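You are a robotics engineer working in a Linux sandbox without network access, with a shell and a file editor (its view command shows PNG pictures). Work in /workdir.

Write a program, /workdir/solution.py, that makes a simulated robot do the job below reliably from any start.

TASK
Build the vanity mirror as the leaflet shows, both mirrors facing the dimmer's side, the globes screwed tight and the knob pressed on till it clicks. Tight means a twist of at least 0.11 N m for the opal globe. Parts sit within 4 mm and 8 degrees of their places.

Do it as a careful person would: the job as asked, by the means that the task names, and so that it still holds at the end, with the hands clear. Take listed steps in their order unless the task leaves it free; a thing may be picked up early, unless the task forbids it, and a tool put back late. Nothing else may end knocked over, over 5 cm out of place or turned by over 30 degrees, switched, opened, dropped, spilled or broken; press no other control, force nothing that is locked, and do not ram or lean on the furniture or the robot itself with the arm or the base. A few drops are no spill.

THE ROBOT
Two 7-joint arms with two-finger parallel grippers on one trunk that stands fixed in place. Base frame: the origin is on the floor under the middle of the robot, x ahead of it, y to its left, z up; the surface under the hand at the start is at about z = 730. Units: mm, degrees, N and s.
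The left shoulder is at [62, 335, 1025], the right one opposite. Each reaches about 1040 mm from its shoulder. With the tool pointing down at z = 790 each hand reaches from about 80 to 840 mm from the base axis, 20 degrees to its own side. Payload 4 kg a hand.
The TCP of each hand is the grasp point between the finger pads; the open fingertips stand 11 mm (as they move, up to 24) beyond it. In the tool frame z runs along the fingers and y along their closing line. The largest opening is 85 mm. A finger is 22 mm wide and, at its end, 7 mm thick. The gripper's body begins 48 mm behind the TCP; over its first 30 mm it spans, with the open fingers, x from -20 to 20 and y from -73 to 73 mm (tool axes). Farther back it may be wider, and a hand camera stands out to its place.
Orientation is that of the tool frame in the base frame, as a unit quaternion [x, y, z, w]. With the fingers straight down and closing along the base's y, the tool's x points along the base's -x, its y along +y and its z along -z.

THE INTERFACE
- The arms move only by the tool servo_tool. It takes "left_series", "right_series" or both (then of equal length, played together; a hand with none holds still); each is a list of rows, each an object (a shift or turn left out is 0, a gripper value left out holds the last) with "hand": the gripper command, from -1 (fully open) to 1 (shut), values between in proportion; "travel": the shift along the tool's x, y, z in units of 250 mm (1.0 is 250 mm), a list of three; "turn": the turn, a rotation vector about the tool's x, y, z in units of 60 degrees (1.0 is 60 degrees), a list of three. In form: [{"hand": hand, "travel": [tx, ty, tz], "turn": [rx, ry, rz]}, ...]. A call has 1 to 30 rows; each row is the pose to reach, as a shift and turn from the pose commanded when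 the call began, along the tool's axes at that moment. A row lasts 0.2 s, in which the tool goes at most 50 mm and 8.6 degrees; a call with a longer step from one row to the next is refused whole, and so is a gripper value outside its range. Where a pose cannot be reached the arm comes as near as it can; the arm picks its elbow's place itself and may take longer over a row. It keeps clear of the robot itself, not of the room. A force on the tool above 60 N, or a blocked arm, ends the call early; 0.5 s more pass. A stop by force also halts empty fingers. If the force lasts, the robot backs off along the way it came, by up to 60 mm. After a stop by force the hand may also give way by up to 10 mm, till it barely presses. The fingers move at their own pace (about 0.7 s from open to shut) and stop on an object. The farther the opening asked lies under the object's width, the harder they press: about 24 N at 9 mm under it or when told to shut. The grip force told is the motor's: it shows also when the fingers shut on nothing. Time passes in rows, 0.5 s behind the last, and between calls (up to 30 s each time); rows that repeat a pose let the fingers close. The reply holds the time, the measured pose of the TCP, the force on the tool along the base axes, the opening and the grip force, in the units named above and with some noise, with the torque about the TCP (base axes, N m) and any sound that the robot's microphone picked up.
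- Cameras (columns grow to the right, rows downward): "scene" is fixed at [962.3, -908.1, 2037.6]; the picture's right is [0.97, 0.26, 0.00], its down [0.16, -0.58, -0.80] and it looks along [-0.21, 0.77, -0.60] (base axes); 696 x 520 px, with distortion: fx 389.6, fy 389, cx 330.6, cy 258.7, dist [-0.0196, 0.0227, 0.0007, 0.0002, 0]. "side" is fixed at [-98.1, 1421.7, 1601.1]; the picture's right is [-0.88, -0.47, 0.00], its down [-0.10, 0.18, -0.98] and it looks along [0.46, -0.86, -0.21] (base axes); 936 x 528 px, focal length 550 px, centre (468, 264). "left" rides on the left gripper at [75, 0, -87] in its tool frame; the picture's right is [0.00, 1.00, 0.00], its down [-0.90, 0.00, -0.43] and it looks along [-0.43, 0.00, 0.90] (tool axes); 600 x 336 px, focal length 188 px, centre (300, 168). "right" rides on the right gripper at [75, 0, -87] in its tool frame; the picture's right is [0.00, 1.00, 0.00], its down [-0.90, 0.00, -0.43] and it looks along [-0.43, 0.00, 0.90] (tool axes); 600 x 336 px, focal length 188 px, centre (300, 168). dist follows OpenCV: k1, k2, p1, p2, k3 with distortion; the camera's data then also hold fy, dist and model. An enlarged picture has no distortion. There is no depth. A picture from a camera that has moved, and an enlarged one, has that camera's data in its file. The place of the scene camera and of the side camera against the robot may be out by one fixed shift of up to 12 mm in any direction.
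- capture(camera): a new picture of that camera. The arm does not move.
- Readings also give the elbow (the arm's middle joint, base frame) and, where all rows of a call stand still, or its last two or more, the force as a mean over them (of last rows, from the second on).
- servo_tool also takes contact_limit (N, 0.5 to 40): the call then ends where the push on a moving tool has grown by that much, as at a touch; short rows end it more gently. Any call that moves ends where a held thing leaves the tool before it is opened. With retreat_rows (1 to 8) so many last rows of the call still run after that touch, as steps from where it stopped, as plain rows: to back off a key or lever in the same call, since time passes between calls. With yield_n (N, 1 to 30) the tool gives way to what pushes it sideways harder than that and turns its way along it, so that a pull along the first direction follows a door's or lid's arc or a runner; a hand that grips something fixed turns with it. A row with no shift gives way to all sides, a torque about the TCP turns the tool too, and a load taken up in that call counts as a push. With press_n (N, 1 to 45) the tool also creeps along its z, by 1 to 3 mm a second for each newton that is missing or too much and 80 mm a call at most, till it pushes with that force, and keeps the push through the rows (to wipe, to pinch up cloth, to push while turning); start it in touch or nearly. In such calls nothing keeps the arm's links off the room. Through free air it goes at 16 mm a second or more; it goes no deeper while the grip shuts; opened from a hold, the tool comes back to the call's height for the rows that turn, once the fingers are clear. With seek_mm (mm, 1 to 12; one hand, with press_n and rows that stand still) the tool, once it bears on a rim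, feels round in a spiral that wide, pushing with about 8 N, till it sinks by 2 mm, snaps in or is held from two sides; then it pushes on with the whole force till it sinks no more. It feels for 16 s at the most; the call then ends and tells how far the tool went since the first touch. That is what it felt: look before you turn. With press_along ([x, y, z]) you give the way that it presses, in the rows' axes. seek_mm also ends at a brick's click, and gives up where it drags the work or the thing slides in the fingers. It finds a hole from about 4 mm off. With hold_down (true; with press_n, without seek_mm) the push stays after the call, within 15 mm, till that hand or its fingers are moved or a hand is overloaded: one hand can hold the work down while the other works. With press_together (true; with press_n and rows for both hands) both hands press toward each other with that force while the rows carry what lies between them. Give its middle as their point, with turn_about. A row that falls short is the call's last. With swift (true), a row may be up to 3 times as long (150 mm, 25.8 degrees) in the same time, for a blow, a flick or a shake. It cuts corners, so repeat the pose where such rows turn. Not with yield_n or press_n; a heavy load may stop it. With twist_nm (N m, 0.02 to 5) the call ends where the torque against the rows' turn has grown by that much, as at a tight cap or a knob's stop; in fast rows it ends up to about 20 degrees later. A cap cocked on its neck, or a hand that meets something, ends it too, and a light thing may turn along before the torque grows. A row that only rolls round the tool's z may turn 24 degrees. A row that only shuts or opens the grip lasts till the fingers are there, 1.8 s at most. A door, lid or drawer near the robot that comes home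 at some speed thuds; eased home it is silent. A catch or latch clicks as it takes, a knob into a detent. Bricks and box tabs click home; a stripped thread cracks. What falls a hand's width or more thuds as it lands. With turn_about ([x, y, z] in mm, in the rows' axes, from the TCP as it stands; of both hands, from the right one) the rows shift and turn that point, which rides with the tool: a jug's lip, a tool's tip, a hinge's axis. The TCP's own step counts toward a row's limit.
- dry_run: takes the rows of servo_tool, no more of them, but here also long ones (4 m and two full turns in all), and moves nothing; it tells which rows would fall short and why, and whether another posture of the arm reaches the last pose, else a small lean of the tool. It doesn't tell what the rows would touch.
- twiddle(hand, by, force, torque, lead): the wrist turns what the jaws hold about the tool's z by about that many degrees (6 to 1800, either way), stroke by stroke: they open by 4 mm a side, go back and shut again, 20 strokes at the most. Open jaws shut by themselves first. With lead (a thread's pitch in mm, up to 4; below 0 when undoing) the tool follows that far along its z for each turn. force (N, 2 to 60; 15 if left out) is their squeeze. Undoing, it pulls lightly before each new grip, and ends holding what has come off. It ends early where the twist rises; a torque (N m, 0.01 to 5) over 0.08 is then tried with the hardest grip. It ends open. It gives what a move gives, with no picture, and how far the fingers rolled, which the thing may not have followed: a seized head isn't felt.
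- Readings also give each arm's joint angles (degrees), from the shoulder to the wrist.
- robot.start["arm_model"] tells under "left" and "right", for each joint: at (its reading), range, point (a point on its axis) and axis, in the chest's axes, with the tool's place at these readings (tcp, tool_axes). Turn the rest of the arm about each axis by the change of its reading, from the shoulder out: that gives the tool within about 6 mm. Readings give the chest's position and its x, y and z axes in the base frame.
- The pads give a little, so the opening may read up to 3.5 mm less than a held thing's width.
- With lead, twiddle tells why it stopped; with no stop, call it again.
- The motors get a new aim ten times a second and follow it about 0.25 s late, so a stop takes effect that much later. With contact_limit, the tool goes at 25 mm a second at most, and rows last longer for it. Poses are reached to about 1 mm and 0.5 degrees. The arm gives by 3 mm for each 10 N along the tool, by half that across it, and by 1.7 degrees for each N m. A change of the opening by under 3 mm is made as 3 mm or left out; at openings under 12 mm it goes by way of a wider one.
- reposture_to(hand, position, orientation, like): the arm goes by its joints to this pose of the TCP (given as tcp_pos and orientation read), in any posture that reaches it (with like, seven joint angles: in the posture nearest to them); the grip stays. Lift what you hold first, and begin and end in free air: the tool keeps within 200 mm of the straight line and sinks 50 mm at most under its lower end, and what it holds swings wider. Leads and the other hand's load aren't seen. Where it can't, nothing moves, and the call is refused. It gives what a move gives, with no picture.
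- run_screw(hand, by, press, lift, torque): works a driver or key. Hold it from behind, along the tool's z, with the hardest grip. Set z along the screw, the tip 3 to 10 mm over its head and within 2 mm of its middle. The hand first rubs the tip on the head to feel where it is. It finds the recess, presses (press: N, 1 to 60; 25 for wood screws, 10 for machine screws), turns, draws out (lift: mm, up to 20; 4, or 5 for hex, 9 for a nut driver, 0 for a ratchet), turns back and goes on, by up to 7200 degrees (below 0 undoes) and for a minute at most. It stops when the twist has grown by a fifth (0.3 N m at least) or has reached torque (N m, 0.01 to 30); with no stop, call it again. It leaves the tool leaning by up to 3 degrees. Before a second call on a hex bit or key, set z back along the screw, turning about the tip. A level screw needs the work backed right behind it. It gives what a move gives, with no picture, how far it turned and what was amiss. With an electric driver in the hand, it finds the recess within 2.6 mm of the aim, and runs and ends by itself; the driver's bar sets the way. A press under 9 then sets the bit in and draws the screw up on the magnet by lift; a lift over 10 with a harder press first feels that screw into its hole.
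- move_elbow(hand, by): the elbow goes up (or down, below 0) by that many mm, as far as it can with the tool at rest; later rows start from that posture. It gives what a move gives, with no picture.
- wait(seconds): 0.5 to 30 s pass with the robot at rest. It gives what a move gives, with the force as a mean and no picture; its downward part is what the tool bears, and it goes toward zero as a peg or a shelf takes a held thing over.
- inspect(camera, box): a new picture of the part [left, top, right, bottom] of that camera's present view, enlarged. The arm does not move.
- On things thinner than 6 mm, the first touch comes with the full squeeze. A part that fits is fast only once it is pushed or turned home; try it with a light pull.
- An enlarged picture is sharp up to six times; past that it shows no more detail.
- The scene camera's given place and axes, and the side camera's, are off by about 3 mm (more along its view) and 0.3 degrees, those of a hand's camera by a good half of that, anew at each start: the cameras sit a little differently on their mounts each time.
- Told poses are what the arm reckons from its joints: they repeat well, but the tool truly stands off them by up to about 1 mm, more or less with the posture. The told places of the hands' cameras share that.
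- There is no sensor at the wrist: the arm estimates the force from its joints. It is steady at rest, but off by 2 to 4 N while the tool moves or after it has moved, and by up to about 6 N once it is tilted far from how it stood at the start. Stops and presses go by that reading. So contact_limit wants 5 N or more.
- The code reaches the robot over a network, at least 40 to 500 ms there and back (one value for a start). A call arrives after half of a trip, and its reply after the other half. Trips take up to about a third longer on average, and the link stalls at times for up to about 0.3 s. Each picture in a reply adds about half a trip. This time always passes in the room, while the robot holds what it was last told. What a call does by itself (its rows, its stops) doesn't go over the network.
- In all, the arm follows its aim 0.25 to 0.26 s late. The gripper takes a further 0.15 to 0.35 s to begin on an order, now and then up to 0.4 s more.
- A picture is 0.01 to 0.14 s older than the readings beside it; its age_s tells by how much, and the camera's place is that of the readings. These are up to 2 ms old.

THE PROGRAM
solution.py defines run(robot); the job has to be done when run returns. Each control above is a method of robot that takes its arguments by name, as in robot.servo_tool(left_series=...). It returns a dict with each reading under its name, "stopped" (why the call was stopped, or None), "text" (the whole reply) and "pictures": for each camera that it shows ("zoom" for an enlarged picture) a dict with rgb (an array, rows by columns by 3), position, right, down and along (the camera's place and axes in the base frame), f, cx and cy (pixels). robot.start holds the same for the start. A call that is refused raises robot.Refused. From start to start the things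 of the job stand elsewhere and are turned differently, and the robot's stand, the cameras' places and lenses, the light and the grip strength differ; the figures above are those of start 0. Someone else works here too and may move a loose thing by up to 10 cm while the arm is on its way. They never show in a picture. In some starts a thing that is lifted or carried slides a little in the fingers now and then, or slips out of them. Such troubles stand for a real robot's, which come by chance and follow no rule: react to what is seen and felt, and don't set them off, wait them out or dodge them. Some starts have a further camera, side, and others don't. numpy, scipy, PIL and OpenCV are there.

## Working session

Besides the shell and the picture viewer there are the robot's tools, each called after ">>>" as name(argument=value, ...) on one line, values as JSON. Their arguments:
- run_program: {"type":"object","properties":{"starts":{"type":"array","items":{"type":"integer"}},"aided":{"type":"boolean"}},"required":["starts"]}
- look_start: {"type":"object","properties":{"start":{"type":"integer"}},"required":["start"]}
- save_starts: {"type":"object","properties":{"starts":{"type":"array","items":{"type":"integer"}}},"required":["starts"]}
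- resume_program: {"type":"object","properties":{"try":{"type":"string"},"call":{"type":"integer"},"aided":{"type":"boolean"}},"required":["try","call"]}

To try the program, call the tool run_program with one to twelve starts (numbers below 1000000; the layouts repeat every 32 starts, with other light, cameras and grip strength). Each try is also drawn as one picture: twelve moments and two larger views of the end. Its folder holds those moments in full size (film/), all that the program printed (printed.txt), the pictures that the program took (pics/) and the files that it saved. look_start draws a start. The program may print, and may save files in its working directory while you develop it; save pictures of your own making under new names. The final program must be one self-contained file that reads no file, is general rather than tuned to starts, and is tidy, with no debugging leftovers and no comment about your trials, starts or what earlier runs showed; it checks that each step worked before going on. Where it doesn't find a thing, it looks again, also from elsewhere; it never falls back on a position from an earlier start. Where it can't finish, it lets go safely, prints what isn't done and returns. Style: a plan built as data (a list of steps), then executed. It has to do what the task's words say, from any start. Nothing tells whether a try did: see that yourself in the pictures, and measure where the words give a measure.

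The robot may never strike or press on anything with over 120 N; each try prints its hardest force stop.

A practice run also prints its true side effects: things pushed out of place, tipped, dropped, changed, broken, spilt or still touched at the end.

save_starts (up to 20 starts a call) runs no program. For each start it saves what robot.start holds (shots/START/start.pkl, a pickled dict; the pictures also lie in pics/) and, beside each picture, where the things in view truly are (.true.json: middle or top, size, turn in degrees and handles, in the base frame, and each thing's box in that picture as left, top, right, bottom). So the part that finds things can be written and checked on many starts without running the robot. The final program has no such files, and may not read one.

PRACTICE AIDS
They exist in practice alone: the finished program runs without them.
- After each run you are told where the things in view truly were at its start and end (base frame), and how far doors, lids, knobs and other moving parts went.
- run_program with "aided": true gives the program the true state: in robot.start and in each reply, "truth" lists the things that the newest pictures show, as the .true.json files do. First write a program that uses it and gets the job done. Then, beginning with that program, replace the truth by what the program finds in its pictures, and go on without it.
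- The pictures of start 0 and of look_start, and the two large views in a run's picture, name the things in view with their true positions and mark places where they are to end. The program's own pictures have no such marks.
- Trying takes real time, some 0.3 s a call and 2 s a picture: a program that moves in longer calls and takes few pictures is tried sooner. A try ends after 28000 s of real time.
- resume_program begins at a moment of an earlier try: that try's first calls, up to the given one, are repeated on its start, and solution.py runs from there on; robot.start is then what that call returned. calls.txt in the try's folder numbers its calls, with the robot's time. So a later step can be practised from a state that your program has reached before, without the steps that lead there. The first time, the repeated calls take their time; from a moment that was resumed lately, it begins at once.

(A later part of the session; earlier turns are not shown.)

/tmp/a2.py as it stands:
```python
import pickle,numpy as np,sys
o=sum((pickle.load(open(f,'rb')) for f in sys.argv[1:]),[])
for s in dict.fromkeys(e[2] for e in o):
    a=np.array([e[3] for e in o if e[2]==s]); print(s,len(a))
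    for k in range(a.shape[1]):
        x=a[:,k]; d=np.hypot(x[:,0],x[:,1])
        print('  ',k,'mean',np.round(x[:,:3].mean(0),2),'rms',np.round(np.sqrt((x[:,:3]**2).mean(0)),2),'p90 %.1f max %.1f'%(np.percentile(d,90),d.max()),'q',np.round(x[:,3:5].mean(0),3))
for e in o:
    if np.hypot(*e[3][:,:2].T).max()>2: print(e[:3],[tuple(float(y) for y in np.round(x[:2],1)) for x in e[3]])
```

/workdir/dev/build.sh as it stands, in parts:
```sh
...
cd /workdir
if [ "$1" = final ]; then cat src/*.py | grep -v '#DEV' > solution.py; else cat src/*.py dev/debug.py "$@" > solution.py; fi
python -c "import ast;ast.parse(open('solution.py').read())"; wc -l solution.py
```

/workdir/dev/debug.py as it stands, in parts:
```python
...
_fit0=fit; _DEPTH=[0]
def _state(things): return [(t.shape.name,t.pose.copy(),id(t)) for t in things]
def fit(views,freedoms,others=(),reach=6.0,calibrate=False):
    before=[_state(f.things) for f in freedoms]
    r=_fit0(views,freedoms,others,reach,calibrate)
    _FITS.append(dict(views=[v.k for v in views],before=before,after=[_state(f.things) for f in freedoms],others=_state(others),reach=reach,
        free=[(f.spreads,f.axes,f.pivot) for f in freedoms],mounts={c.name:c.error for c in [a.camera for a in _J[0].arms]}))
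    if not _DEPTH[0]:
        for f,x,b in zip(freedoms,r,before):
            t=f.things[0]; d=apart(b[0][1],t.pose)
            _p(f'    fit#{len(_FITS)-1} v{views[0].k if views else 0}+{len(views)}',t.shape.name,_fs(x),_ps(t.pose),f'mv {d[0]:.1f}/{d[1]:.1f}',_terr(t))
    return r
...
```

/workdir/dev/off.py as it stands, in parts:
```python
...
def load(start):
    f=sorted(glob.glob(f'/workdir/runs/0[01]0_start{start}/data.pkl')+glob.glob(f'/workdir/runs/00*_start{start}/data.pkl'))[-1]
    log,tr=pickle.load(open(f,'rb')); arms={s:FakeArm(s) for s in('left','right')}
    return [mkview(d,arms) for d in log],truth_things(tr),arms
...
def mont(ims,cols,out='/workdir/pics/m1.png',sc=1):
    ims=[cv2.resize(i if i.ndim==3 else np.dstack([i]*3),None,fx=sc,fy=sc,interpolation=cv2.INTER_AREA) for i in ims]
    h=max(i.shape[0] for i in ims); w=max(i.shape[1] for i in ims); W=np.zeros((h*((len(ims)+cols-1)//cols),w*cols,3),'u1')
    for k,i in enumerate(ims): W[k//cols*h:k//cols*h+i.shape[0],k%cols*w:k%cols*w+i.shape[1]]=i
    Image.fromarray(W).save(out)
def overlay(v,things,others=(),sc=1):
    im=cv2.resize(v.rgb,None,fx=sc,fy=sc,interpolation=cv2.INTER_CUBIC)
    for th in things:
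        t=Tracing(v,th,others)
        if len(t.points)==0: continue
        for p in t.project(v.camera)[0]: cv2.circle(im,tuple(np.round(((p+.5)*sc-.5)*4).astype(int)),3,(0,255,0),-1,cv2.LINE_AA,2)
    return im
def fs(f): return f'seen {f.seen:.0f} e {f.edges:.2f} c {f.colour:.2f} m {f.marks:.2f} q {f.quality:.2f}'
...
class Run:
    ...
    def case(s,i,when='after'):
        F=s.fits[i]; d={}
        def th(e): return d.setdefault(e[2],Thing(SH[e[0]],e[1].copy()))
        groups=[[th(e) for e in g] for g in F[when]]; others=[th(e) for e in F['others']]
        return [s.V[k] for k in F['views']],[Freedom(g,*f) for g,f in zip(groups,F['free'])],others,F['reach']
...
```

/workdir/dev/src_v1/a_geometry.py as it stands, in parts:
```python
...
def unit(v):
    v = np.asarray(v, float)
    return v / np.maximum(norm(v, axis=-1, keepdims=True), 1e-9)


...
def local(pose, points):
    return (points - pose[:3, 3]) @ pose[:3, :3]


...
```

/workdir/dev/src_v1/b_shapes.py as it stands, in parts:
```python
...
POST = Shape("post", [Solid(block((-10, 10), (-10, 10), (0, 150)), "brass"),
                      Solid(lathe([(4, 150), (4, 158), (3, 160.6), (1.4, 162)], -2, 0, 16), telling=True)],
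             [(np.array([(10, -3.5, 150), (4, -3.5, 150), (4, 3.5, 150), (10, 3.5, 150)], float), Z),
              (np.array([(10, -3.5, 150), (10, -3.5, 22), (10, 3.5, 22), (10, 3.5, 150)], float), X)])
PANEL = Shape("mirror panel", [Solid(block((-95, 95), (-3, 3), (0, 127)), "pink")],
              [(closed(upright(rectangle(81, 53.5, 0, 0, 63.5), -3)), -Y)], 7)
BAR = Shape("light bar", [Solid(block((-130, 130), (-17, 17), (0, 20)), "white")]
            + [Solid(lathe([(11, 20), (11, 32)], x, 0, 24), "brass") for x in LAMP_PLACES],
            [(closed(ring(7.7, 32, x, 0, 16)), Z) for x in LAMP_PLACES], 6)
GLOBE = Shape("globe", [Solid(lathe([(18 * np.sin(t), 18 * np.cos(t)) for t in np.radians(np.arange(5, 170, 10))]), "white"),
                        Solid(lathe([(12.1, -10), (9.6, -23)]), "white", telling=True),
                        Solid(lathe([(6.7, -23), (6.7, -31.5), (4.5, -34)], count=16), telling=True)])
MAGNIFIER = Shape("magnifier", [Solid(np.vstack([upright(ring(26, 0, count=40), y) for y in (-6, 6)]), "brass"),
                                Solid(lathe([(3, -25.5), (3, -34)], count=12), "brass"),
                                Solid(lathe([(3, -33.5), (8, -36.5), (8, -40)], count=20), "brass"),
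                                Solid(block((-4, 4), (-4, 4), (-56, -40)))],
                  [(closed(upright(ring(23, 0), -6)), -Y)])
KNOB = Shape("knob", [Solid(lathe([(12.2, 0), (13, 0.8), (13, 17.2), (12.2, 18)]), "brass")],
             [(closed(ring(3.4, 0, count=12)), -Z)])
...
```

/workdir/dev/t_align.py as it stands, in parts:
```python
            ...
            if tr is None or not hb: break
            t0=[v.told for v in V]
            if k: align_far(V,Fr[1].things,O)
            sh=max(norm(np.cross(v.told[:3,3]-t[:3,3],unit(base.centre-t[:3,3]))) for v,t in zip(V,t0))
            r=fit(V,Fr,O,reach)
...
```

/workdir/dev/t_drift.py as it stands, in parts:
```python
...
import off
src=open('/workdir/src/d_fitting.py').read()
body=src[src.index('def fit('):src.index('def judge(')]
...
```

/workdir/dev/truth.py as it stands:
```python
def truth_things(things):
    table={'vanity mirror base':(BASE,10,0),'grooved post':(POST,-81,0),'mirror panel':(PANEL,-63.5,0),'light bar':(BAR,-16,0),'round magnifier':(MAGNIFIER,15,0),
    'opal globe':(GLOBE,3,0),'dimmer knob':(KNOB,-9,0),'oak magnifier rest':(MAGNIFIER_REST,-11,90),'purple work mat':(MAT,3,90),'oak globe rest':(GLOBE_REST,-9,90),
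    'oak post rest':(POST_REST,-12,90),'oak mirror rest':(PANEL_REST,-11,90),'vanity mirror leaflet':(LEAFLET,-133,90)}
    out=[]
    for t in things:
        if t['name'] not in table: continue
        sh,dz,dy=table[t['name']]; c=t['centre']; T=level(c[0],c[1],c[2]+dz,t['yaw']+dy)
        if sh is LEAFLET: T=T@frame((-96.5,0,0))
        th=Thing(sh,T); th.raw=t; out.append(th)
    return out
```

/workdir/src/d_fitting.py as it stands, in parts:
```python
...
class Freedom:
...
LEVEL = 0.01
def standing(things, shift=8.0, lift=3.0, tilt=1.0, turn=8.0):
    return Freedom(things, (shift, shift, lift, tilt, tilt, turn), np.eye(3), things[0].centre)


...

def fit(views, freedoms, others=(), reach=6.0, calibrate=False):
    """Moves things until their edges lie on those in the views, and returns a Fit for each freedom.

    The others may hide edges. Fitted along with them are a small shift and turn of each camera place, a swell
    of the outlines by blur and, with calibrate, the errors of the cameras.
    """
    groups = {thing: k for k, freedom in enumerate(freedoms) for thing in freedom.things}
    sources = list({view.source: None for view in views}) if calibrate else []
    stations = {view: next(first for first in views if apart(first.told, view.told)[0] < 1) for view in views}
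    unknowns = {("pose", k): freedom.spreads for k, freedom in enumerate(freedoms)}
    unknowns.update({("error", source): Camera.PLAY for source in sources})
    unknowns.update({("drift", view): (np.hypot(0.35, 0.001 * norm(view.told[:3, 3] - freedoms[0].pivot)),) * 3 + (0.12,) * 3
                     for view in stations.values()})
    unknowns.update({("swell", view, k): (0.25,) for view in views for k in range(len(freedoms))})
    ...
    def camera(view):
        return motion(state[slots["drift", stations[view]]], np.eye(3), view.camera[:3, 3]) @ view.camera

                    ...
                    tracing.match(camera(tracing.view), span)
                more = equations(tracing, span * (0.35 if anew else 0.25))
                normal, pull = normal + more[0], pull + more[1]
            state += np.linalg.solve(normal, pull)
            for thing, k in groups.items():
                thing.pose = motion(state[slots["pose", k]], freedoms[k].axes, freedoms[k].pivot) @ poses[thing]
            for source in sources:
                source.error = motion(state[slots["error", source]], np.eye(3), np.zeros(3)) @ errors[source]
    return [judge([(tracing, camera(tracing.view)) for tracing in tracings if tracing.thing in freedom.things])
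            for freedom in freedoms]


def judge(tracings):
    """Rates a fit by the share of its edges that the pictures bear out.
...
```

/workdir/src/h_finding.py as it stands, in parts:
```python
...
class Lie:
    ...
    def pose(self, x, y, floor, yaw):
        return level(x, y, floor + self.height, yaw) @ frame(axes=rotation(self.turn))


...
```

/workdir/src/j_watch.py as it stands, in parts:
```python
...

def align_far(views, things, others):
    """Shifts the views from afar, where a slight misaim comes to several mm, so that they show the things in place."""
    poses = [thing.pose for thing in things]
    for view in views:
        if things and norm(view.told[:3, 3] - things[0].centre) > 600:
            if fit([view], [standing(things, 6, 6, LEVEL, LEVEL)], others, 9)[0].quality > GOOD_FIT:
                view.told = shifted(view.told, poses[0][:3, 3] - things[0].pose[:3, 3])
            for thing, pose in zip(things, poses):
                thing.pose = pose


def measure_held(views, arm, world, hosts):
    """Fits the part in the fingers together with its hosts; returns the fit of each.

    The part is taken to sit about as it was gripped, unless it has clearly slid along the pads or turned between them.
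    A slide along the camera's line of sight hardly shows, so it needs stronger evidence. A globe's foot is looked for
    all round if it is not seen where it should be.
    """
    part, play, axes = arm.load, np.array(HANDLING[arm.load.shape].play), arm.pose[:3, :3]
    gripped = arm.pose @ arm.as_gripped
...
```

```bash
cd /workdir; export PYTHONPATH=$PYTHONPATH:/workdir/dev; cat > /tmp/a4.py <<'E'
from off import *
ims=[]
for pat,i in (('050_start300017',685),('038_start137',1415)):
    R=Run(pat); V,Fr,O,_=R.case(i,'before'); G=Fr[1].things; v=max(V,key=lambda v:norm(v.told[:3,3]-G[0].centre)); p0=[t.pose for t in G]
    ims.append(overlay(v,G+Fr[0].things,O))
    look=unit(G[0].centre-v.told[:3,3])
    for reach in (3,5,9,14):
        for sp in (3,6):
            r=fit([v],[standing(G,sp,sp,LEVEL,LEVEL)],O,reach)[0]; d=G[0].pose[:3,3]-p0[0][:3,3]
            print(pat,reach,sp,fs(r),np.round(d,1),'along %.1f'%(d@look))
            if reach==9 and sp==6: ims.append(overlay(v,G,O))
            for t,p in zip(G,p0): t.pose=p
mont(ims,2)
E
python /tmp/a4.py
```

```text
050_start300017 3 3 seen 1823 e 0.83 c 0.57 m 0.82 q 0.69 [-1.4 -0.2  0.2] along -0.6
050_start300017 3 6 seen 1822 e 0.83 c 0.57 m 0.82 q 0.69 [-1.7 -0.4  0.3] along -0.9
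050_start300017 5 3 seen 1823 e 0.83 c 0.57 m 0.82 q 0.69 [-1.4 -0.2  0.2] along -0.7
050_start300017 5 6 seen 1823 e 0.83 c 0.57 m 0.82 q 0.68 [-1.7 -0.4  0.3] along -0.9
050_start300017 9 3 seen 1823 e 0.83 c 0.57 m 0.82 q 0.69 [-1.4 -0.2  0.2] along -0.7
050_start300017 9 6 seen 1822 e 0.83 c 0.57 m 0.82 q 0.68 [-1.7 -0.4  0.3] along -0.9
050_start300017 14 3 seen 1823 e 0.83 c 0.57 m 0.82 q 0.69 [-1.4 -0.2  0.2] along -0.6
050_start300017 14 6 seen 1822 e 0.83 c 0.57 m 0.82 q 0.69 [-1.7 -0.4  0.3] along -0.9
038_start137 3 3 seen 795 e 0.75 c 0.48 m 0.84 q 0.59 [ 1.8 -0.6  0.6] along -0.5
038_start137 3 6 seen 802 e 0.75 c 0.47 m 0.85 q 0.59 [ 2.  -0.9  0.7] along -0.7
038_start137 5 3 seen 795 e 0.75 c 0.48 m 0.84 q 0.59 [ 1.8 -0.6  0.6] along -0.5
038_start137 5 6 seen 802 e 0.75 c 0.47 m 0.85 q 0.59 [ 2.  -0.9  0.7] along -0.7
038_start137 9 3 seen 798 e 0.75 c 0.47 m 0.85 q 0.59 [ 1.8 -0.7  0.6] along -0.5
038_start137 9 6 seen 802 e 0.75 c 0.47 m 0.84 q 0.59 [ 2.  -0.8  0.8] along -0.6
038_start137 14 3 seen 730 e 0.52 c 0.59 m 0.91 q 0.43 [-2.4  4.6 -1.4] along 4.1
038_start137 14 6 seen 724 e 0.51 c 0.61 m 0.93 q 0.43 [-1.5  7.9 -3. ] along 7.8
```

View /workdir/pics/m1.png

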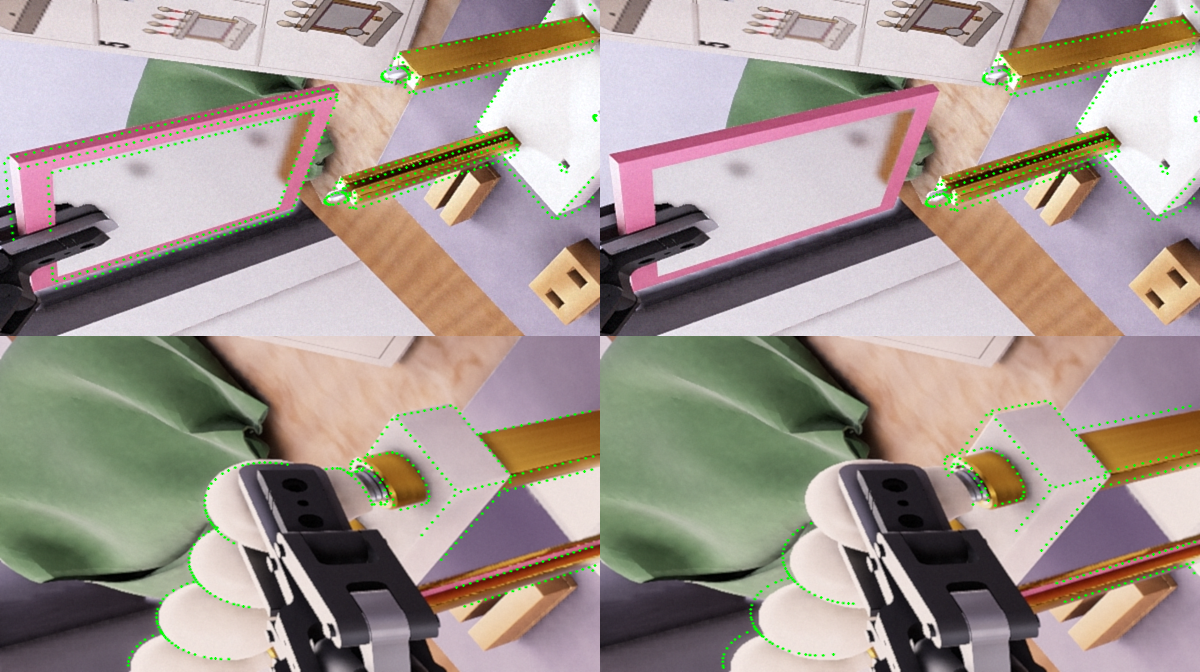

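```bash
cd /workdir; export PYTHONPATH=$PYTHONPATH:/workdir/dev; python - <<'E'
import re
def sub(p,a,b):
    s=open(p).read(); assert s.count(a)==1,a; open(p,'w').write(s.replace(a,b))
s=open('src/j_watch.py').read(); a=s.index('def align_far'); b=s.index('def measure_held')
open('src/j_watch.py','w').write(s[:a]+'''def align_far(views, things, others):
    """Takes the misaim out of the views from afar, where it comes to several mm, by things that the near ones show too."""
    if things:
        far = [view for view in views if norm(view.told[:3, 3] - things[0].centre) > 600]
        fit(views, [standing(things, 3, 0.5, LEVEL, 1)], others, 7, correct=far)


'''+s[b:])
sub('src/d_fitting.py','reach=6.0, calibrate=False):','reach=6.0, calibrate=False, correct=()):')
sub('src/d_fitting.py','''the errors of the cameras.
''','''the errors of the cameras. The views to correct keep their new places.
''')
sub('src/d_fitting.py','''    return [judge([(tracing, camera(tracing.view)) for tracing in tracings if tracing.thing in freedom.things])
            for freedom in freedoms]
''','''    results = [judge([(tracing, camera(tracing.view)) for tracing in tracings if tracing.thing in freedom.things])
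               for freedom in freedoms]
    for view in correct:
        view.told = camera(view) @ inv(view.source.error)
    return results
''')
sub('dev/debug.py','def fit(views,freedoms,others=(),reach=6.0,calibrate=False):','def fit(views,freedoms,others=(),reach=6.0,calibrate=False,correct=()):')
sub('dev/debug.py','r=_fit0(views,freedoms,others,reach,calibrate)','r=_fit0(views,freedoms,others,reach,calibrate,correct)')
sub('dev/t_align.py','t0=[v.told for v in V]','t0=[v.camera for v in V]')
sub('dev/t_align.py','sh=max(norm(np.cross(v.told[:3,3]-t[:3,3],unit(base.centre-t[:3,3]))) for v,t in zip(V,t0))','sh=max(norm(local(v.camera,part.centre)-local(t,part.centre)) for v,t in zip(V,t0))')
E
python dev/t_post.py 160 | cut -c1-150
(python dev/t_align.py /tmp/d1.pkl 050_start300017 046_start{50020,146,70,133,57,112} 037_start12{8,9} 037_start13{0,1,2} > /tmp/d1.log 2>&1 &) ; python dev/t_align.py /tmp/d2.pkl 043_start{124,47,55,59,60,62,92} 038_start1{36,37,38,39,40} ; cat /tmp/d1.log
```

```text
[-0.7  0.5  0.5] 119 tool z 947.9 post-seat [ 1.7 -1.2 56.5] tilt 0.2 moved [ 0.4  0.2 -0.9] q 0.65 0.91 base [603.9   8.6 765.9]
[-0.8  0.5  0.4] 125 tool z 924.6 post-seat [ 6.6  0.1 33.9] tilt 0.6 moved [-0.1 -0.1  0.5] q 0.64 0.90 base [603.4   8.3 765.7]
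[-0.8  0.5  0.5] 130 tool z 913.7 post-seat [ 2.9  0.5 22.5] tilt 0.1 moved [ 0.1  0.1 -0.5] q 0.64 0.89 base [603.7   8.5 765.7]
[-0.8  0.5  0.5] 135 tool z 913.8 post-seat [ 3.   0.4 22.2] tilt 0.1 moved [-0.6  0.2 -0.3] q 0.65 0.90 base [603.6   8.5 765.8]
[-0.8  0.5  0.4] 139 tool z 927.8 post-seat [ 2.5  0.4 36.7] tilt 0.2 moved [ 0.2 -0.1  0.4] q 0.67 0.88 base [603.7   8.3 765.7]
[-0.7  0.5  0.5] 144 tool z 925.3 post-seat [ 2.9 -0.5 34.5] tilt 0.1 moved [0.3 0.  0.2] q 0.65 0.89 base [603.9   8.5 765.8]
[-0.9  0.5  0.5] 150 tool z 914.0 post-seat [ 2.7  0.1 22.1] tilt 0.1 moved [-0.3 -0.1 -0.8] q 0.63 0.88 base [603.5   8.3 766. ]
[-0.8  0.5  0.5] 154 tool z 913.7 post-seat [ 2.9 -0.  21.9] tilt 0.1 moved [-0.3  0.   0.1] q 0.63 0.88 base [603.6   8.3 766. ]
```

```bash
cd /workdir; while pgrep -f dev/t_align.py >/dev/null; do sleep 5; done; python /tmp/a2.py /tmp/d1.pkl /tmp/d2.pkl | cut -c1-130; cat > /tmp/a5.py <<'E'
import pickle,numpy as np
o=sum((pickle.load(open(f,'rb')) for f in('/tmp/d1.pkl','/tmp/d2.pkl')),[])
sh=np.array([e[3][1,5] for e in o]); print('shift pct',np.round(np.percentile(sh,[10,50,90,99]),1),'none',(sh==0).mean().round(2))
for e in o:
    if e[3][1,5]>3.5 or (e[3][1,3:5]<e[3][0,3:5]-.05).any(): print(e[:3],'shift %.1f'%e[3][1,5],'q',np.round(e[3][:,3:5].ravel(),2))
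E
python /tmp/a5.py
```

```text
post 144
   0 mean [-0.08 -0.12 -0.32] rms [0.45 0.67 0.81] p90 1.1 max 3.5 q [0.641 0.862]
   1 mean [-0.05 -0.06 -0.26] rms [0.52 0.54 0.63] p90 1.0 max 3.3 q [0.645 0.866]
mirror panel 72
   0 mean [ 0.03 -0.01 -0.69] rms [0.73 0.5  0.85] p90 1.3 max 2.4 q [0.837 0.733]
   1 mean [-0.01 -0.01 -0.72] rms [0.66 0.49 0.88] p90 1.1 max 2.4 q [0.84  0.736]
light bar 72
   0 mean [ 0.08  0.32 -0.26] rms [0.65 0.62 0.5 ] p90 1.4 max 2.5 q [0.684 0.816]
   1 mean [ 0.06  0.37 -0.3 ] rms [0.61 0.63 0.49] p90 1.4 max 2.3 q [0.683 0.821]
globe 288
   0 mean [-0.01  0.07 -0.53] rms [0.78 0.66 0.61] p90 1.6 max 2.5 q [0.61  0.718]
   1 mean [-0.02  0.09 -0.54] rms [0.78 0.69 0.63] p90 1.6 max 3.4 q [0.61  0.719]
magnifier 72
   0 mean [ 0.2  -0.54  0.1 ] rms [0.5  0.79 0.34] p90 1.5 max 2.0 q [0.718 0.736]
   1 mean [ 0.2  -0.55  0.09] rms [0.5  0.79 0.35] p90 1.5 max 2.0 q [0.718 0.737]
knob 72
   0 mean [ 0.04  0.18 -0.56] rms [0.6  0.58 0.69] p90 1.2 max 1.9 q [0.808 0.726]
   1 mean [ 0.04  0.18 -0.56] rms [0.6  0.58 0.7 ] p90 1.2 max 2.0 q [0.807 0.728]
('050_start300017', 484, 'post') [(0.2, -3.5), (0.2, -1.0)]
('050_start300017', 853, 'light bar') [(2.3, -1.0), (0.5, 0.1)]
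('046_start70', 713, 'light bar') [(-1.0, 1.9), (-0.9, 2.1)]
('046_start133', 551, 'post') [(-0.4, 0.5), (3.2, 0.5)]
('046_start133', 1514, 'globe') [(1.5, 1.9), (1.2, 3.1)]
('046_start133', 1561, 'magnifier') [(0.8, -1.8), (0.9, -1.8)]
('046_start133', 1591, 'magnifier') [(0.4, -2.0), (0.4, -2.0)]
('037_start128', 914, 'globe') [(-1.3, 1.8), (-1.2, 1.9)]
('037_start129', 629, 'mirror panel') [(-2.2, 1.0), (-2.1, 1.0)]
('038_start136', 403, 'post') [(-0.6, -2.6), (-0.7, 0.6)]
('038_start136', 851, 'globe') [(0.8, 2.4), (0.8, 2.4)]
('038_start136', 881, 'globe') [(0.7, 2.3), (0.7, 2.4)]
('038_start138', 908, 'globe') [(-1.7, -0.3), (-2.1, -0.3)]
('038_start140', 742, 'light bar') [(2.0, 0.4), (1.9, 0.4)]
shift pct [0.6 1.2 2.3 4.9] none 0.0
('050_start300017', 403, 'post') shift 5.4 q [0.51 0.73 0.66 0.9 ]
('050_start300017', 429, 'post') shift 5.6 q [0.5  0.71 0.67 0.91]
('050_start300017', 484, 'post') shift 5.2 q [0.52 0.71 0.64 0.92]
('050_start300017', 685, 'mirror panel') shift 4.0 q [0.94 0.75 0.94 0.76]
('050_start300017', 711, 'mirror panel') shift 3.9 q [0.92 0.77 0.92 0.77]
('050_start300017', 737, 'mirror panel') shift 4.4 q [0.7  0.6  0.92 0.77]
('050_start300017', 853, 'light bar') shift 3.7 q [0.72 0.58 0.72 0.9 ]
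('050_start300017', 994, 'globe') shift 4.2 q [0.52 0.7  0.52 0.7 ]
('050_start300017', 1024, 'globe') shift 4.5 q [0.55 0.67 0.56 0.68]
('050_start300017', 1054, 'globe') shift 4.6 q [0.54 0.67 0.54 0.67]
('050_start300017', 1169, 'globe') shift 3.9 q [0.64 0.7  0.64 0.71]
('050_start300017', 1199, 'globe') shift 4.1 q [0.62 0.7  0.62 0.7 ]
('050_start300017', 1229, 'globe') shift 4.3 q [0.6  0.72 0.6  0.72]
('050_start300017', 1626, 'magnifier') shift 4.5 q [0.72 0.73 0.72 0.73]
('050_start300017', 1656, 'magnifier') shift 5.0 q [0.69 0.73 0.69 0.74]
('050_start300017', 1686, 'magnifier') shift 5.1 q [0.73 0.72 0.72 0.73]
('050_start300017', 1764, 'knob') shift 4.9 q [0.79 0.73 0.79 0.73]
('050_start300017', 1794, 'knob') shift 5.0 q [0.82 0.74 0.82 0.74]
('050_start300017', 1824, 'knob') shift 5.2 q [0.87 0.72 0.87 0.72]
('046_start133', 551, 'post') shift 4.6 q [0.64 0.75 0.62 0.71]
('046_start112', 1540, 'globe') shift 3.9 q [0.5  0.71 0.5  0.72]
('046_start112', 1599, 'globe') shift 3.7 q [0.5  0.68 0.5  0.68]
('046_start112', 1658, 'globe') shift 3.8 q [0.51 0.66 0.52 0.66]
('038_start136', 651, 'mirror panel') shift 3.7 q [0.8  0.71 0.8  0.71]
('038_start140', 352, 'post') shift 3.6 q [0.67 0.95 0.67 0.96]
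('038_start140', 378, 'post') shift 3.7 q [0.71 0.96 0.7  0.96]
('038_start140', 404, 'post') shift 4.0 q [0.67 0.96 0.67 0.96]
('038_start140', 652, 'mirror panel') shift 3.6 q [0.75 0.78 0.76 0.78]
```

```bash
cd /workdir; export PYTHONPATH=$PYTHONPATH:/workdir/dev; cat > /tmp/a6.py <<'E'
from off import *
NAMES={POST:'grooved post',PANEL:'mirror panel',BAR:'light bar',MAGNIFIER:'round magnifier',GLOBE:'opal globe',KNOB:'dimmer knob'}
for pat,idx in (('050_start300017',(403,429,484,685,737,853)),('046_start133',(551,1514)),('038_start136',(403,))):
    R=Run(pat); told=[v.told for v in R.V]
    for i in idx:
        line=[]
        for reach in (4,5,6,7,9):
            for v,t in zip(R.V,told): v.told=t
            V,Fr,O,r0=R.case(i,'before'); part=Fr[0].things[0]; G=Fr[1].things; base=G[0]
            tr=min([t for t in V[0].truth if t['name']==NAMES[part.shape]],key=lambda t:norm(part.centre-t['centre'])); hb=[t for t in V[0].truth if t['name']=='vanity mirror base'][0]
            q=fit(V,[standing(G,3,.5,LEVEL,1)],O,reach,correct=[v for v in V if norm(v.told[:3,3]-base.centre)>600])[0].quality
            r=fit(V,Fr,O,r0); e=(part.centre-tr['centre'])-(base.centre-hb['centre'])
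            line.append(f'{reach}: q{q:.2f} e{norm(e[:2]):.1f}')
        print(pat,i,part.shape.name,' | '.join(line),flush=True)
E
python /tmp/a6.py
```

```text
050_start300017 403 post 4: q0.88 e0.8 | 5: q0.88 e0.8 | 6: q0.88 e0.8 | 7: q0.88 e0.8 | 9: q0.88 e0.8
050_start300017 429 post 4: q0.74 e0.5 | 5: q0.90 e0.4 | 6: q0.90 e0.4 | 7: q0.90 e0.4 | 9: q0.90 e0.4
050_start300017 484 post 4: q0.74 e1.1 | 5: q0.91 e1.0 | 6: q0.91 e1.0 | 7: q0.91 e1.0 | 9: q0.91 e1.0
050_start300017 685 mirror panel 4: q0.75 e0.9 | 5: q0.74 e0.9 | 6: q0.74 e0.9 | 7: q0.75 e0.9 | 9: q0.74 e0.9
050_start300017 737 mirror panel 4: q0.64 e2.4 | 5: q0.75 e0.8 | 6: q0.75 e0.8 | 7: q0.75 e0.8 | 9: q0.75 e0.8
050_start300017 853 light bar 4: q0.60 e2.5 | 5: q0.75 e0.5 | 6: q0.88 e0.5 | 7: q0.88 e0.5 | 9: q0.88 e0.5
046_start133 551 post 4: q0.76 e0.6 | 5: q0.76 e0.7 | 6: q0.76 e0.7 | 7: q0.71 e3.3 | 9: q0.71 e3.3
046_start133 1514 globe 4: q0.60 e2.6 | 5: q0.60 e2.5 | 6: q0.60 e2.6 | 7: q0.61 e3.4 | 9: q0.61 e3.3
038_start136 403 post 4: q0.77 e0.9 | 5: q0.77 e0.9 | 6: q0.77 e0.9 | 7: q0.77 e0.9 | 9: q0.77 e0.9
```

```bash
cd /workdir && ls dev src runs | tail -80 && cat src/j_watch.py && cat dev/build.sh
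```

```text
039_start23
039_start24
039_start25
039_start26
039_start27
039_start28
039_start29
040_start30
040_start31
041_start10172
041_start11197
041_start4022
041_start5047
041_start6072
041_start7097
041_start8122
041_start9147
042_start28
042_start60
043_start124
043_start47
043_start55
043_start57
043_start59
043_start60
043_start62
043_start92
044_start20028
044_start30016
044_start40002
044_start50020
044_start60009
044_start70029
044_start80018
044_start90005
045_start50020
046_start112
046_start133
046_start146
046_start50020
046_start57
046_start70
047_start100001
047_start110019
047_start120007
047_start130027
047_start140014
047_start150000
047_start160020
047_start170005
048_start200000
048_start200002
048_start200004
048_start200005
048_start200006
048_start200008
048_start200009
048_start200010
049_start300012
049_start300013
049_start300015
049_start300017
049_start300018
049_start300019
049_start300022
049_start300023
050_start300017

src:
a_geometry.py
b_shapes.py
c_pictures.py
d_fitting.py
e_arm.py
f_planning.py
g_crew.py
h_finding.py
i_grasping.py
j_watch.py
k_job.py


# ---------------------------------------------------------------- keeping track of the things

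GOOD_FIT, FAIR_FIT, POOR_FIT = 0.55, 0.4, 0.3


def outline(*things):
    return np.vstack([carried(thing.pose, thing.shape.corners) for thing in things])


def offset_from(part, pose):
    """How far the farthest corner of the part is from where it would be at the pose."""
    return norm(outline(part) - carried(pose, part.shape.corners), axis=1).max()


def turned(thing, turns):
    """The thing's pose turned about the middle of its main piece by each of the rotation vectors."""
    pivot = carried(thing.pose, thing.shape.solids[0].centre)
    return [motion(np.array([0, 0, 0, *turn]), np.eye(3), pivot) @ thing.pose for turn in turns]


def settled(thing, world):
    """The poses near the present one in which the thing rests squarely, in its rest or on the floor."""
    poses, lies = [], ALL_LIES[thing.shape]
    for lie in [lie for lie in lies if world.has_under(lie.rest, thing.centre)] or [lie for lie in lies if not lie.rest]:
        turns = [pose[:3, :3] @ rotation(lie.turn).T for pose in lookalikes(thing.shape, levelled(thing))]
        turn = max(turns, key=lambda matrix: round(matrix[2, 2], 3))
        if angle(turn[:, 2], Z) < 25:
            pose = lie.pose(0, 0, world.floor(thing.centre), heading(turn[:, 0]))
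            poses.append(shifted(pose, (thing.centre - carried(pose, thing.shape.centre)) * (1, 1, 0)))
    return poses


def rolled(pose, tilts=(0, 70, 105, 140)):
    """A globe's poses with its ball at the same place and its foot pointing all round, at each of the tilts."""
    return [frame(pose[:3, 3], rotation(Z * yaw) @ rotation(Y * tilt))
            for tilt in tilts for yaw in np.linspace(0, 360, int(1 + 12 * np.sin(np.radians(tilt))), endpoint=False)]


def propped(thing, world):
    """The poses in which a thing that rests squarely would lie if something held one of its sides up."""
    along = max(thing.pose[:3, :3].T * np.ptp(thing.shape.box, axis=0)[:, None] * (1, 1, 0), key=norm)
    poses = turned(thing, [tilt * unit(axis) for axis in (along, np.cross(Z, along)) for tilt in (7, -7, 16, -16, 28, -28)])
    return [shifted(pose, Z * (world.floor(thing.centre) - 3 - carried(pose, thing.shape.skin)[:, 2].min())) for pose in poses]


def sunk(shape, pose):
    return carried(pose, shape.skin)[:, 2].min() < TABLE_Z - 4 - 0.15 * shape.radius


def measure(views, thing, world):
    """Fits a thing as resting squarely, unless it fits clearly better askew or at another height."""
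    shape, squarely = thing.shape, settled(thing, world)

    def freely(poses):
        return best_fit(views, thing, poses, lambda: standing([thing], 8, 5, 6, 12), world.things, 8)

    if shape is GLOBE:
        freely([thing.pose])
        freely([pose for pose in [thing.pose] + rolled(thing.pose) if not sunk(shape, pose)] or [thing.pose])
    turns = [0 * Z, 15 * Z, -15 * Z]
    turns += [tilt * levelled(thing)[:3, 1] for tilt in (-20, 20, 40) if shape in (GLOBE, KNOB)]
    freely(turned(thing, turns))
    askew = freely(lookalikes(shape, thing.pose))
    askew_pose = thing.pose
    squarely += settled(thing, world)
    if squarely:
        square = best_fit(views, thing, lookalikes(shape, *squarely), lambda: standing([thing], 6, 0.4, 0.1, 8), world.things, 6)
        square_pose = thing.pose
        if shape not in (BASE, GLOBE) and POOR_FIT < max(square.quality, askew.quality) < 0.7:
            freely([askew_pose] + propped(thing, world))
            askew, askew_pose = freely(lookalikes(shape, thing.pose)), thing.pose
        if square.merit > askew.merit - 0.06 or shape is BASE:
            thing.pose = square_pose
            return square
    thing.pose = askew_pose
    return Fit() if sunk(shape, askew_pose) else askew


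def align_far(views, things, others):
    """Takes the misaim out of the views from afar, where it comes to several mm, by things that the near ones show too."""
    if things:
        far = [view for view in views if norm(view.told[:3, 3] - things[0].centre) > 600]
        fit(views, [standing(things, 3, 0.5, LEVEL, 1)], others, 7, correct=far)


def measure_held(views, arm, world, hosts):
    """Fits the part in the fingers together with its hosts; returns the fit of each.

    The part is taken to sit about as it was gripped, unless it has clearly slid along the pads or turned between them.
    A slide along the camera's line of sight hardly shows, so it needs stronger evidence. A globe's foot is looked for
    all round if it is not seen where it should be.
    """
    part, play, axes = arm.load, np.array(HANDLING[arm.load.shape].play), arm.pose[:3, :3]
    gripped = arm.pose @ arm.as_gripped
    point = min(HANDLING[part.shape].points, key=lambda point: norm(carried(arm.as_gripped, point)))
    pivot, ways, tips = carried(gripped, point), np.eye(3)[play[3:] > 1], np.outer((0, 20, -20, 35, -35), Y)

    def freedom():
        return Freedom([part], play, axes, carried(part.pose, point))

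    def varied(pose, slides=((0, 0),), turns=(0 * Y,)):
        return [motion(np.array([x, 0, z, *turn]), axes, carried(pose, point)) @ pose for x, z in slides for turn in turns]

    def best_of(poses, reach=5.0, doubt=0.0):
        return best_fit(views, part, poses, freedom, world.things, reach, doubt)

    still, pose = best_of([gripped], 3.5), part.pose
    best_of([gripped] + varied(gripped, lathe([(6, 0), (12, 0)], count=8)[:, :2]))
    moved = best_of(varied(part.pose, turns=[*tips, *9 * ways, *-9 * ways]))
    if moved.quality < GOOD_FIT:
        moved = best_of([part.pose] + varied(gripped, np.outer((8, 0, -8, -16), axes[2, ::2]), [*tips, 9 * Y, -9 * Y]))
    if part.shape is GLOBE and moved.marks < 0.6:
        moved = best_of([part.pose] + rolled(pose, range(0, 141, 35)), doubt=0.15)
    slide, sight_line = carried(part.pose, point) - carried(pose, point), unit(pivot - (arm.pose @ Camera.ON_TOOL)[:3, 3])
    hidden = abs(slide @ sight_line) > 1.5 * norm(np.cross(slide, sight_line)) + 1
    has_moved = moved.merit > still.merit + (0.25 if hidden else 0.12)
    pose, quality = (part.pose, moved.quality) if has_moved else (pose, still.quality)
    if quality < (FAIR_FIT if hosts else POOR_FIT):
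        raise Trouble(f"the {part.shape.name} is not seen well in the fingers")
    change = np.array([carried(pose, point) - pivot, rotation_vector((pose @ inv(gripped))[:3, :3])]) @ axes
    if has_moved or norm(change[0]) > 3.5:
        gripped = motion(change.ravel() * (play > 1), axes, pivot) @ gripped
    part.pose, arm.as_gripped = gripped, inv(arm.pose) @ gripped
    fits = fit(views, [freedom()] + ([standing(hosts, 3, 0.7, 0.1, 1.5)] if hosts else []), world.things, 3.5)
    arm.in_hand = inv(arm.pose) @ part.pose
    return fits


class Watch(Crew):
    """Finds the things, and finds them again when they are no longer where they were."""

    def __init__(self, robot):
        super().__init__(robot)
        self.surveys, self.survey_views, self.troubles = 0, [], 0

    def survey(self):
        """Pictures of the mat and the table round it; each survey takes them from other places than the last."""
        world = self.world
        elevations = ((83, 70, 60), (65, 75, 55))[self.surveys % 2]
        azimuths = ((0,), (30, 330, 150, 210), (60, 300, 120, 240))[self.surveys % 3]
        self.surveys, self.survey_views = self.surveys + 1, []
        world.mat = world.mat or Chart([self.look(rectangle(300, 300, MAT_Z, 490, y), 430, elevations, azimuths)
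                                        for y in (360, 30, -300)]).mat()
        spots = world.mat.centre + block((0,), (-420, -210, 0, 210, 420), (0,))[:, None] + block((-140, 10, 160), (0,), (18,))
        self.survey_views = [self.look(spot + rectangle(155, 250, 0), 430, elevations, azimuths) for spot in np.vstack(spots)]
        return Chart(self.survey_views)

    def take_stock(self):
        world, chart = self.world, self.survey()
        world.mat = chart.mat()
        on_mat = carried(world.mat.pose, rectangle(140, 420, 0))[:, :2]
        chart.find(world, (LEAFLET,), AHEAD)
        for thing in chart.find(world, (BASE, BAR, PANEL)):
            if thing.shape is PANEL:
                world.things.append(Thing(PANEL_REST, level(*thing.pose[:2, 3], MAT_Z, heading(thing.pose[:3, 1]))))
        chart.find(world, (POST_REST, GLOBE_REST, MAGNIFIER_REST), (on_mat.min(axis=0), on_mat.max(axis=0)))
        chart.find(world, (POST, GLOBE, MAGNIFIER, KNOB))
        absent = [shape.name for shape in STOCK if world.missing(shape)]
        if absent and self.surveys < 2 or world.missing(BASE) or world.missing(LEAFLET):
            raise Trouble("not found: " + ", ".join(absent))
        world.base = world.all(BASE)[0]

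    def calibrate(self):
        """Finds how the cameras sit on the hands, from views of the base from all sides."""
        world, base, views = self.world, self.world.base, []
        for arm, (azimuth, elevation) in itertools.product(self.arms, ((0, 80), (90, 55), (180, 80), (270, 55))):
            for _, pose in itertools.islice(viewpoints(world, [arm], outline(base), 280, (elevation, 68, 45),
                                                       (azimuth, azimuth - 30, azimuth + 30), base), 1):
                with suppress(Trouble):
                    self.go(arm, pose)
                    views.append(self.picture(arm, outline(base)))
        world.set_base(base.pose)
        if best_fit(views, base, lookalikes(BASE, base.pose), lambda: standing([base], 8, 2, LEVEL), world.things, 7).quality < FAIR_FIT:
            self.search(base)
            raise Trouble("the base was not where it had been")
        world.set_base(base.pose)
        rests = world.all(GLOBE_REST) + world.all(MAGNIFIER_REST) + world.all(POST_REST)
        fit(views + self.survey_views, [standing([base], 8, 0.5, LEVEL)] + [standing([rest], 8, 4, LEVEL) for rest in rests],
            world.things, 5, calibrate=True)
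        for thing in [world.mat] + [thing for thing in world.things if thing not in (base, *rests)]:
            result = fit(self.survey_views, [standing([thing], 4, 3, 3 if thing.shape in HANDLING else LEVEL, 5)], world.things, 4)[0]
            if thing.shape in HANDLING and result.quality < 0.5:
                self.locate(thing)
        self.survey_views = []

    def close_views(self, thing):
        """Pictures of a thing from above and from its broad side; after troubles, from other sides than before."""
        distance, dice = 170 + 0.7 * thing.shape.radius, np.random.default_rng(self.troubles)

        def look(elevations, azimuths):
            chosen = dice.permutation(azimuths)[:len(azimuths) // (3 if self.troubles > 1 else 1)]
            return self.look(outline(thing), distance, elevations, chosen, thing)

        views = [look((80, 65, 55), range(0, 360, 30))]
        if thing.shape is GLOBE and thing.seat is None:
            best_fit(views, thing, [thing.pose] + rolled(thing.pose), lambda: standing([thing], 8, 3, 2, 12), self.world.things, 8)
        return views + [look((50, 60, 40), heading(levelled(thing)[:3, 1]) + np.array([0, 30, 150, 180, 210, 330]))]

    def examine(self, thing):
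        """Measures a thing from close by; tells whether it is there."""
        return measure(self.close_views(thing), thing, self.world).quality > GOOD_FIT

    def search(self, thing):
        """Looks for a thing that has left its place: close by from two sides, then all over the table."""
        world, before, near = self.world, thing.pose, rectangle(150, 150, MAT_Z + 15, *thing.centre[:2])
        others = world.without(*world.assembly() if thing is world.base else [thing])
        for attempt in range(4):
            chart = self.survey() if attempt > 1 else Chart([self.look(near, 430, (83, 70, 60), (azimuth, azimuth + 180))
                                                             for azimuth in (45 * attempt, 45 * attempt + 90)])
            for found in chart.likeliest(others, thing.shape, (MAT_Z, world.base.pose[2, 3]))[:3]:
                thing.pose = found.pose
                if self.sees_base(chart.views) if thing is world.base else self.examine(thing) and not others.takes_up(thing):
                    return
                thing.pose = before
                world.set_base(world.base.pose)
        raise Fatal(f"the {thing.shape.name} was not found")

    def locate(self, thing, *elsewhere):
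        """Finds a thing where it is thought to be, at one of the other poses or by a search."""
        for pose in (before := thing.pose, *elsewhere):
            thing.pose = pose
            if self.examine(thing):
                return
        thing.pose = before
        self.search(thing)

    def sees_base(self, views):
        """Measures the base with all that is built in; tells whether it is about where it was."""
        world = self.world
        world.set_base(world.base.pose)
        before = world.base.pose
        if fit(views, [standing(world.assembly(), 3, 0.5, 0.1, 2)], world.things, 5)[0].quality > FAIR_FIT:
            return True
        world.set_base(before)
        return False

    def locate_base(self):
        points = outline(*self.world.assembly())
        if not (self.sees_base(self.both_pictures(points))
                or self.sees_base([self.look(points, 330, (65, 55, 75), subject=self.world.base)])):
            self.search(self.world.base)

    def front_view(self, part, turns=(0, 25, -25, 50, -50, 180, 205, 155)):
        """A picture of a part and the base from the dimmer's side or, failing that, from behind."""
        base = self.world.base
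        return self.look(outline(part, base), 320, (50, 40, 60), [heading(base.pose[:3, 1]) + turn for turn in turns], part)
#!/bin/bash
# build.sh [final]
cd /workdir
if [ "$1" = final ]; then cat src/*.py | grep -v '#DEV' > solution.py; else cat src/*.py dev/debug.py "$@" > solution.py; fi
python -c "import ast;ast.parse(open('solution.py').read())"; wc -l solution.py
```

```bash
cd /workdir && dev/build.sh final >/dev/null 2>&1; diff dev/final_v3.py solution.py; cp dev/final_v3.py solution.py
```

```text
530c530
< def fit(views, freedoms, others=(), reach=6.0, calibrate=False):
---
> def fit(views, freedoms, others=(), reach=6.0, calibrate=False, correct=()):
534c534
<     of the outlines by blur and, with calibrate, the errors of the cameras.
---
>     of the outlines by blur and, with calibrate, the errors of the cameras. The views to correct keep their new places.
586,587c586,590
<     return [judge([(tracing, camera(tracing.view)) for tracing in tracings if tracing.thing in freedom.things])
<             for freedom in freedoms]
---
>     results = [judge([(tracing, camera(tracing.view)) for tracing in tracings if tracing.thing in freedom.things])
>                for freedom in freedoms]
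>     for view in correct:
>         view.told = camera(view) @ inv(view.source.error)
>     return results
1565a1569,1575
> def align_far(views, things, others):
>     """Takes the misaim out of the views from afar, where it comes to several mm, by things that the near ones show too."""
>     if things:
>         far = [view for view in views if norm(view.told[:3, 3] - things[0].centre) > 600]
>         fit(views, [standing(things, 3, 0.5, LEVEL, 1)], others, 7, correct=far)
> 
> 
1786a1797
>         align_far(views, hosts, world.things)
1878a1890,1891
>         world.set_base(world.base.pose)
>         align_far(views, world.assembly(), world.things)
```

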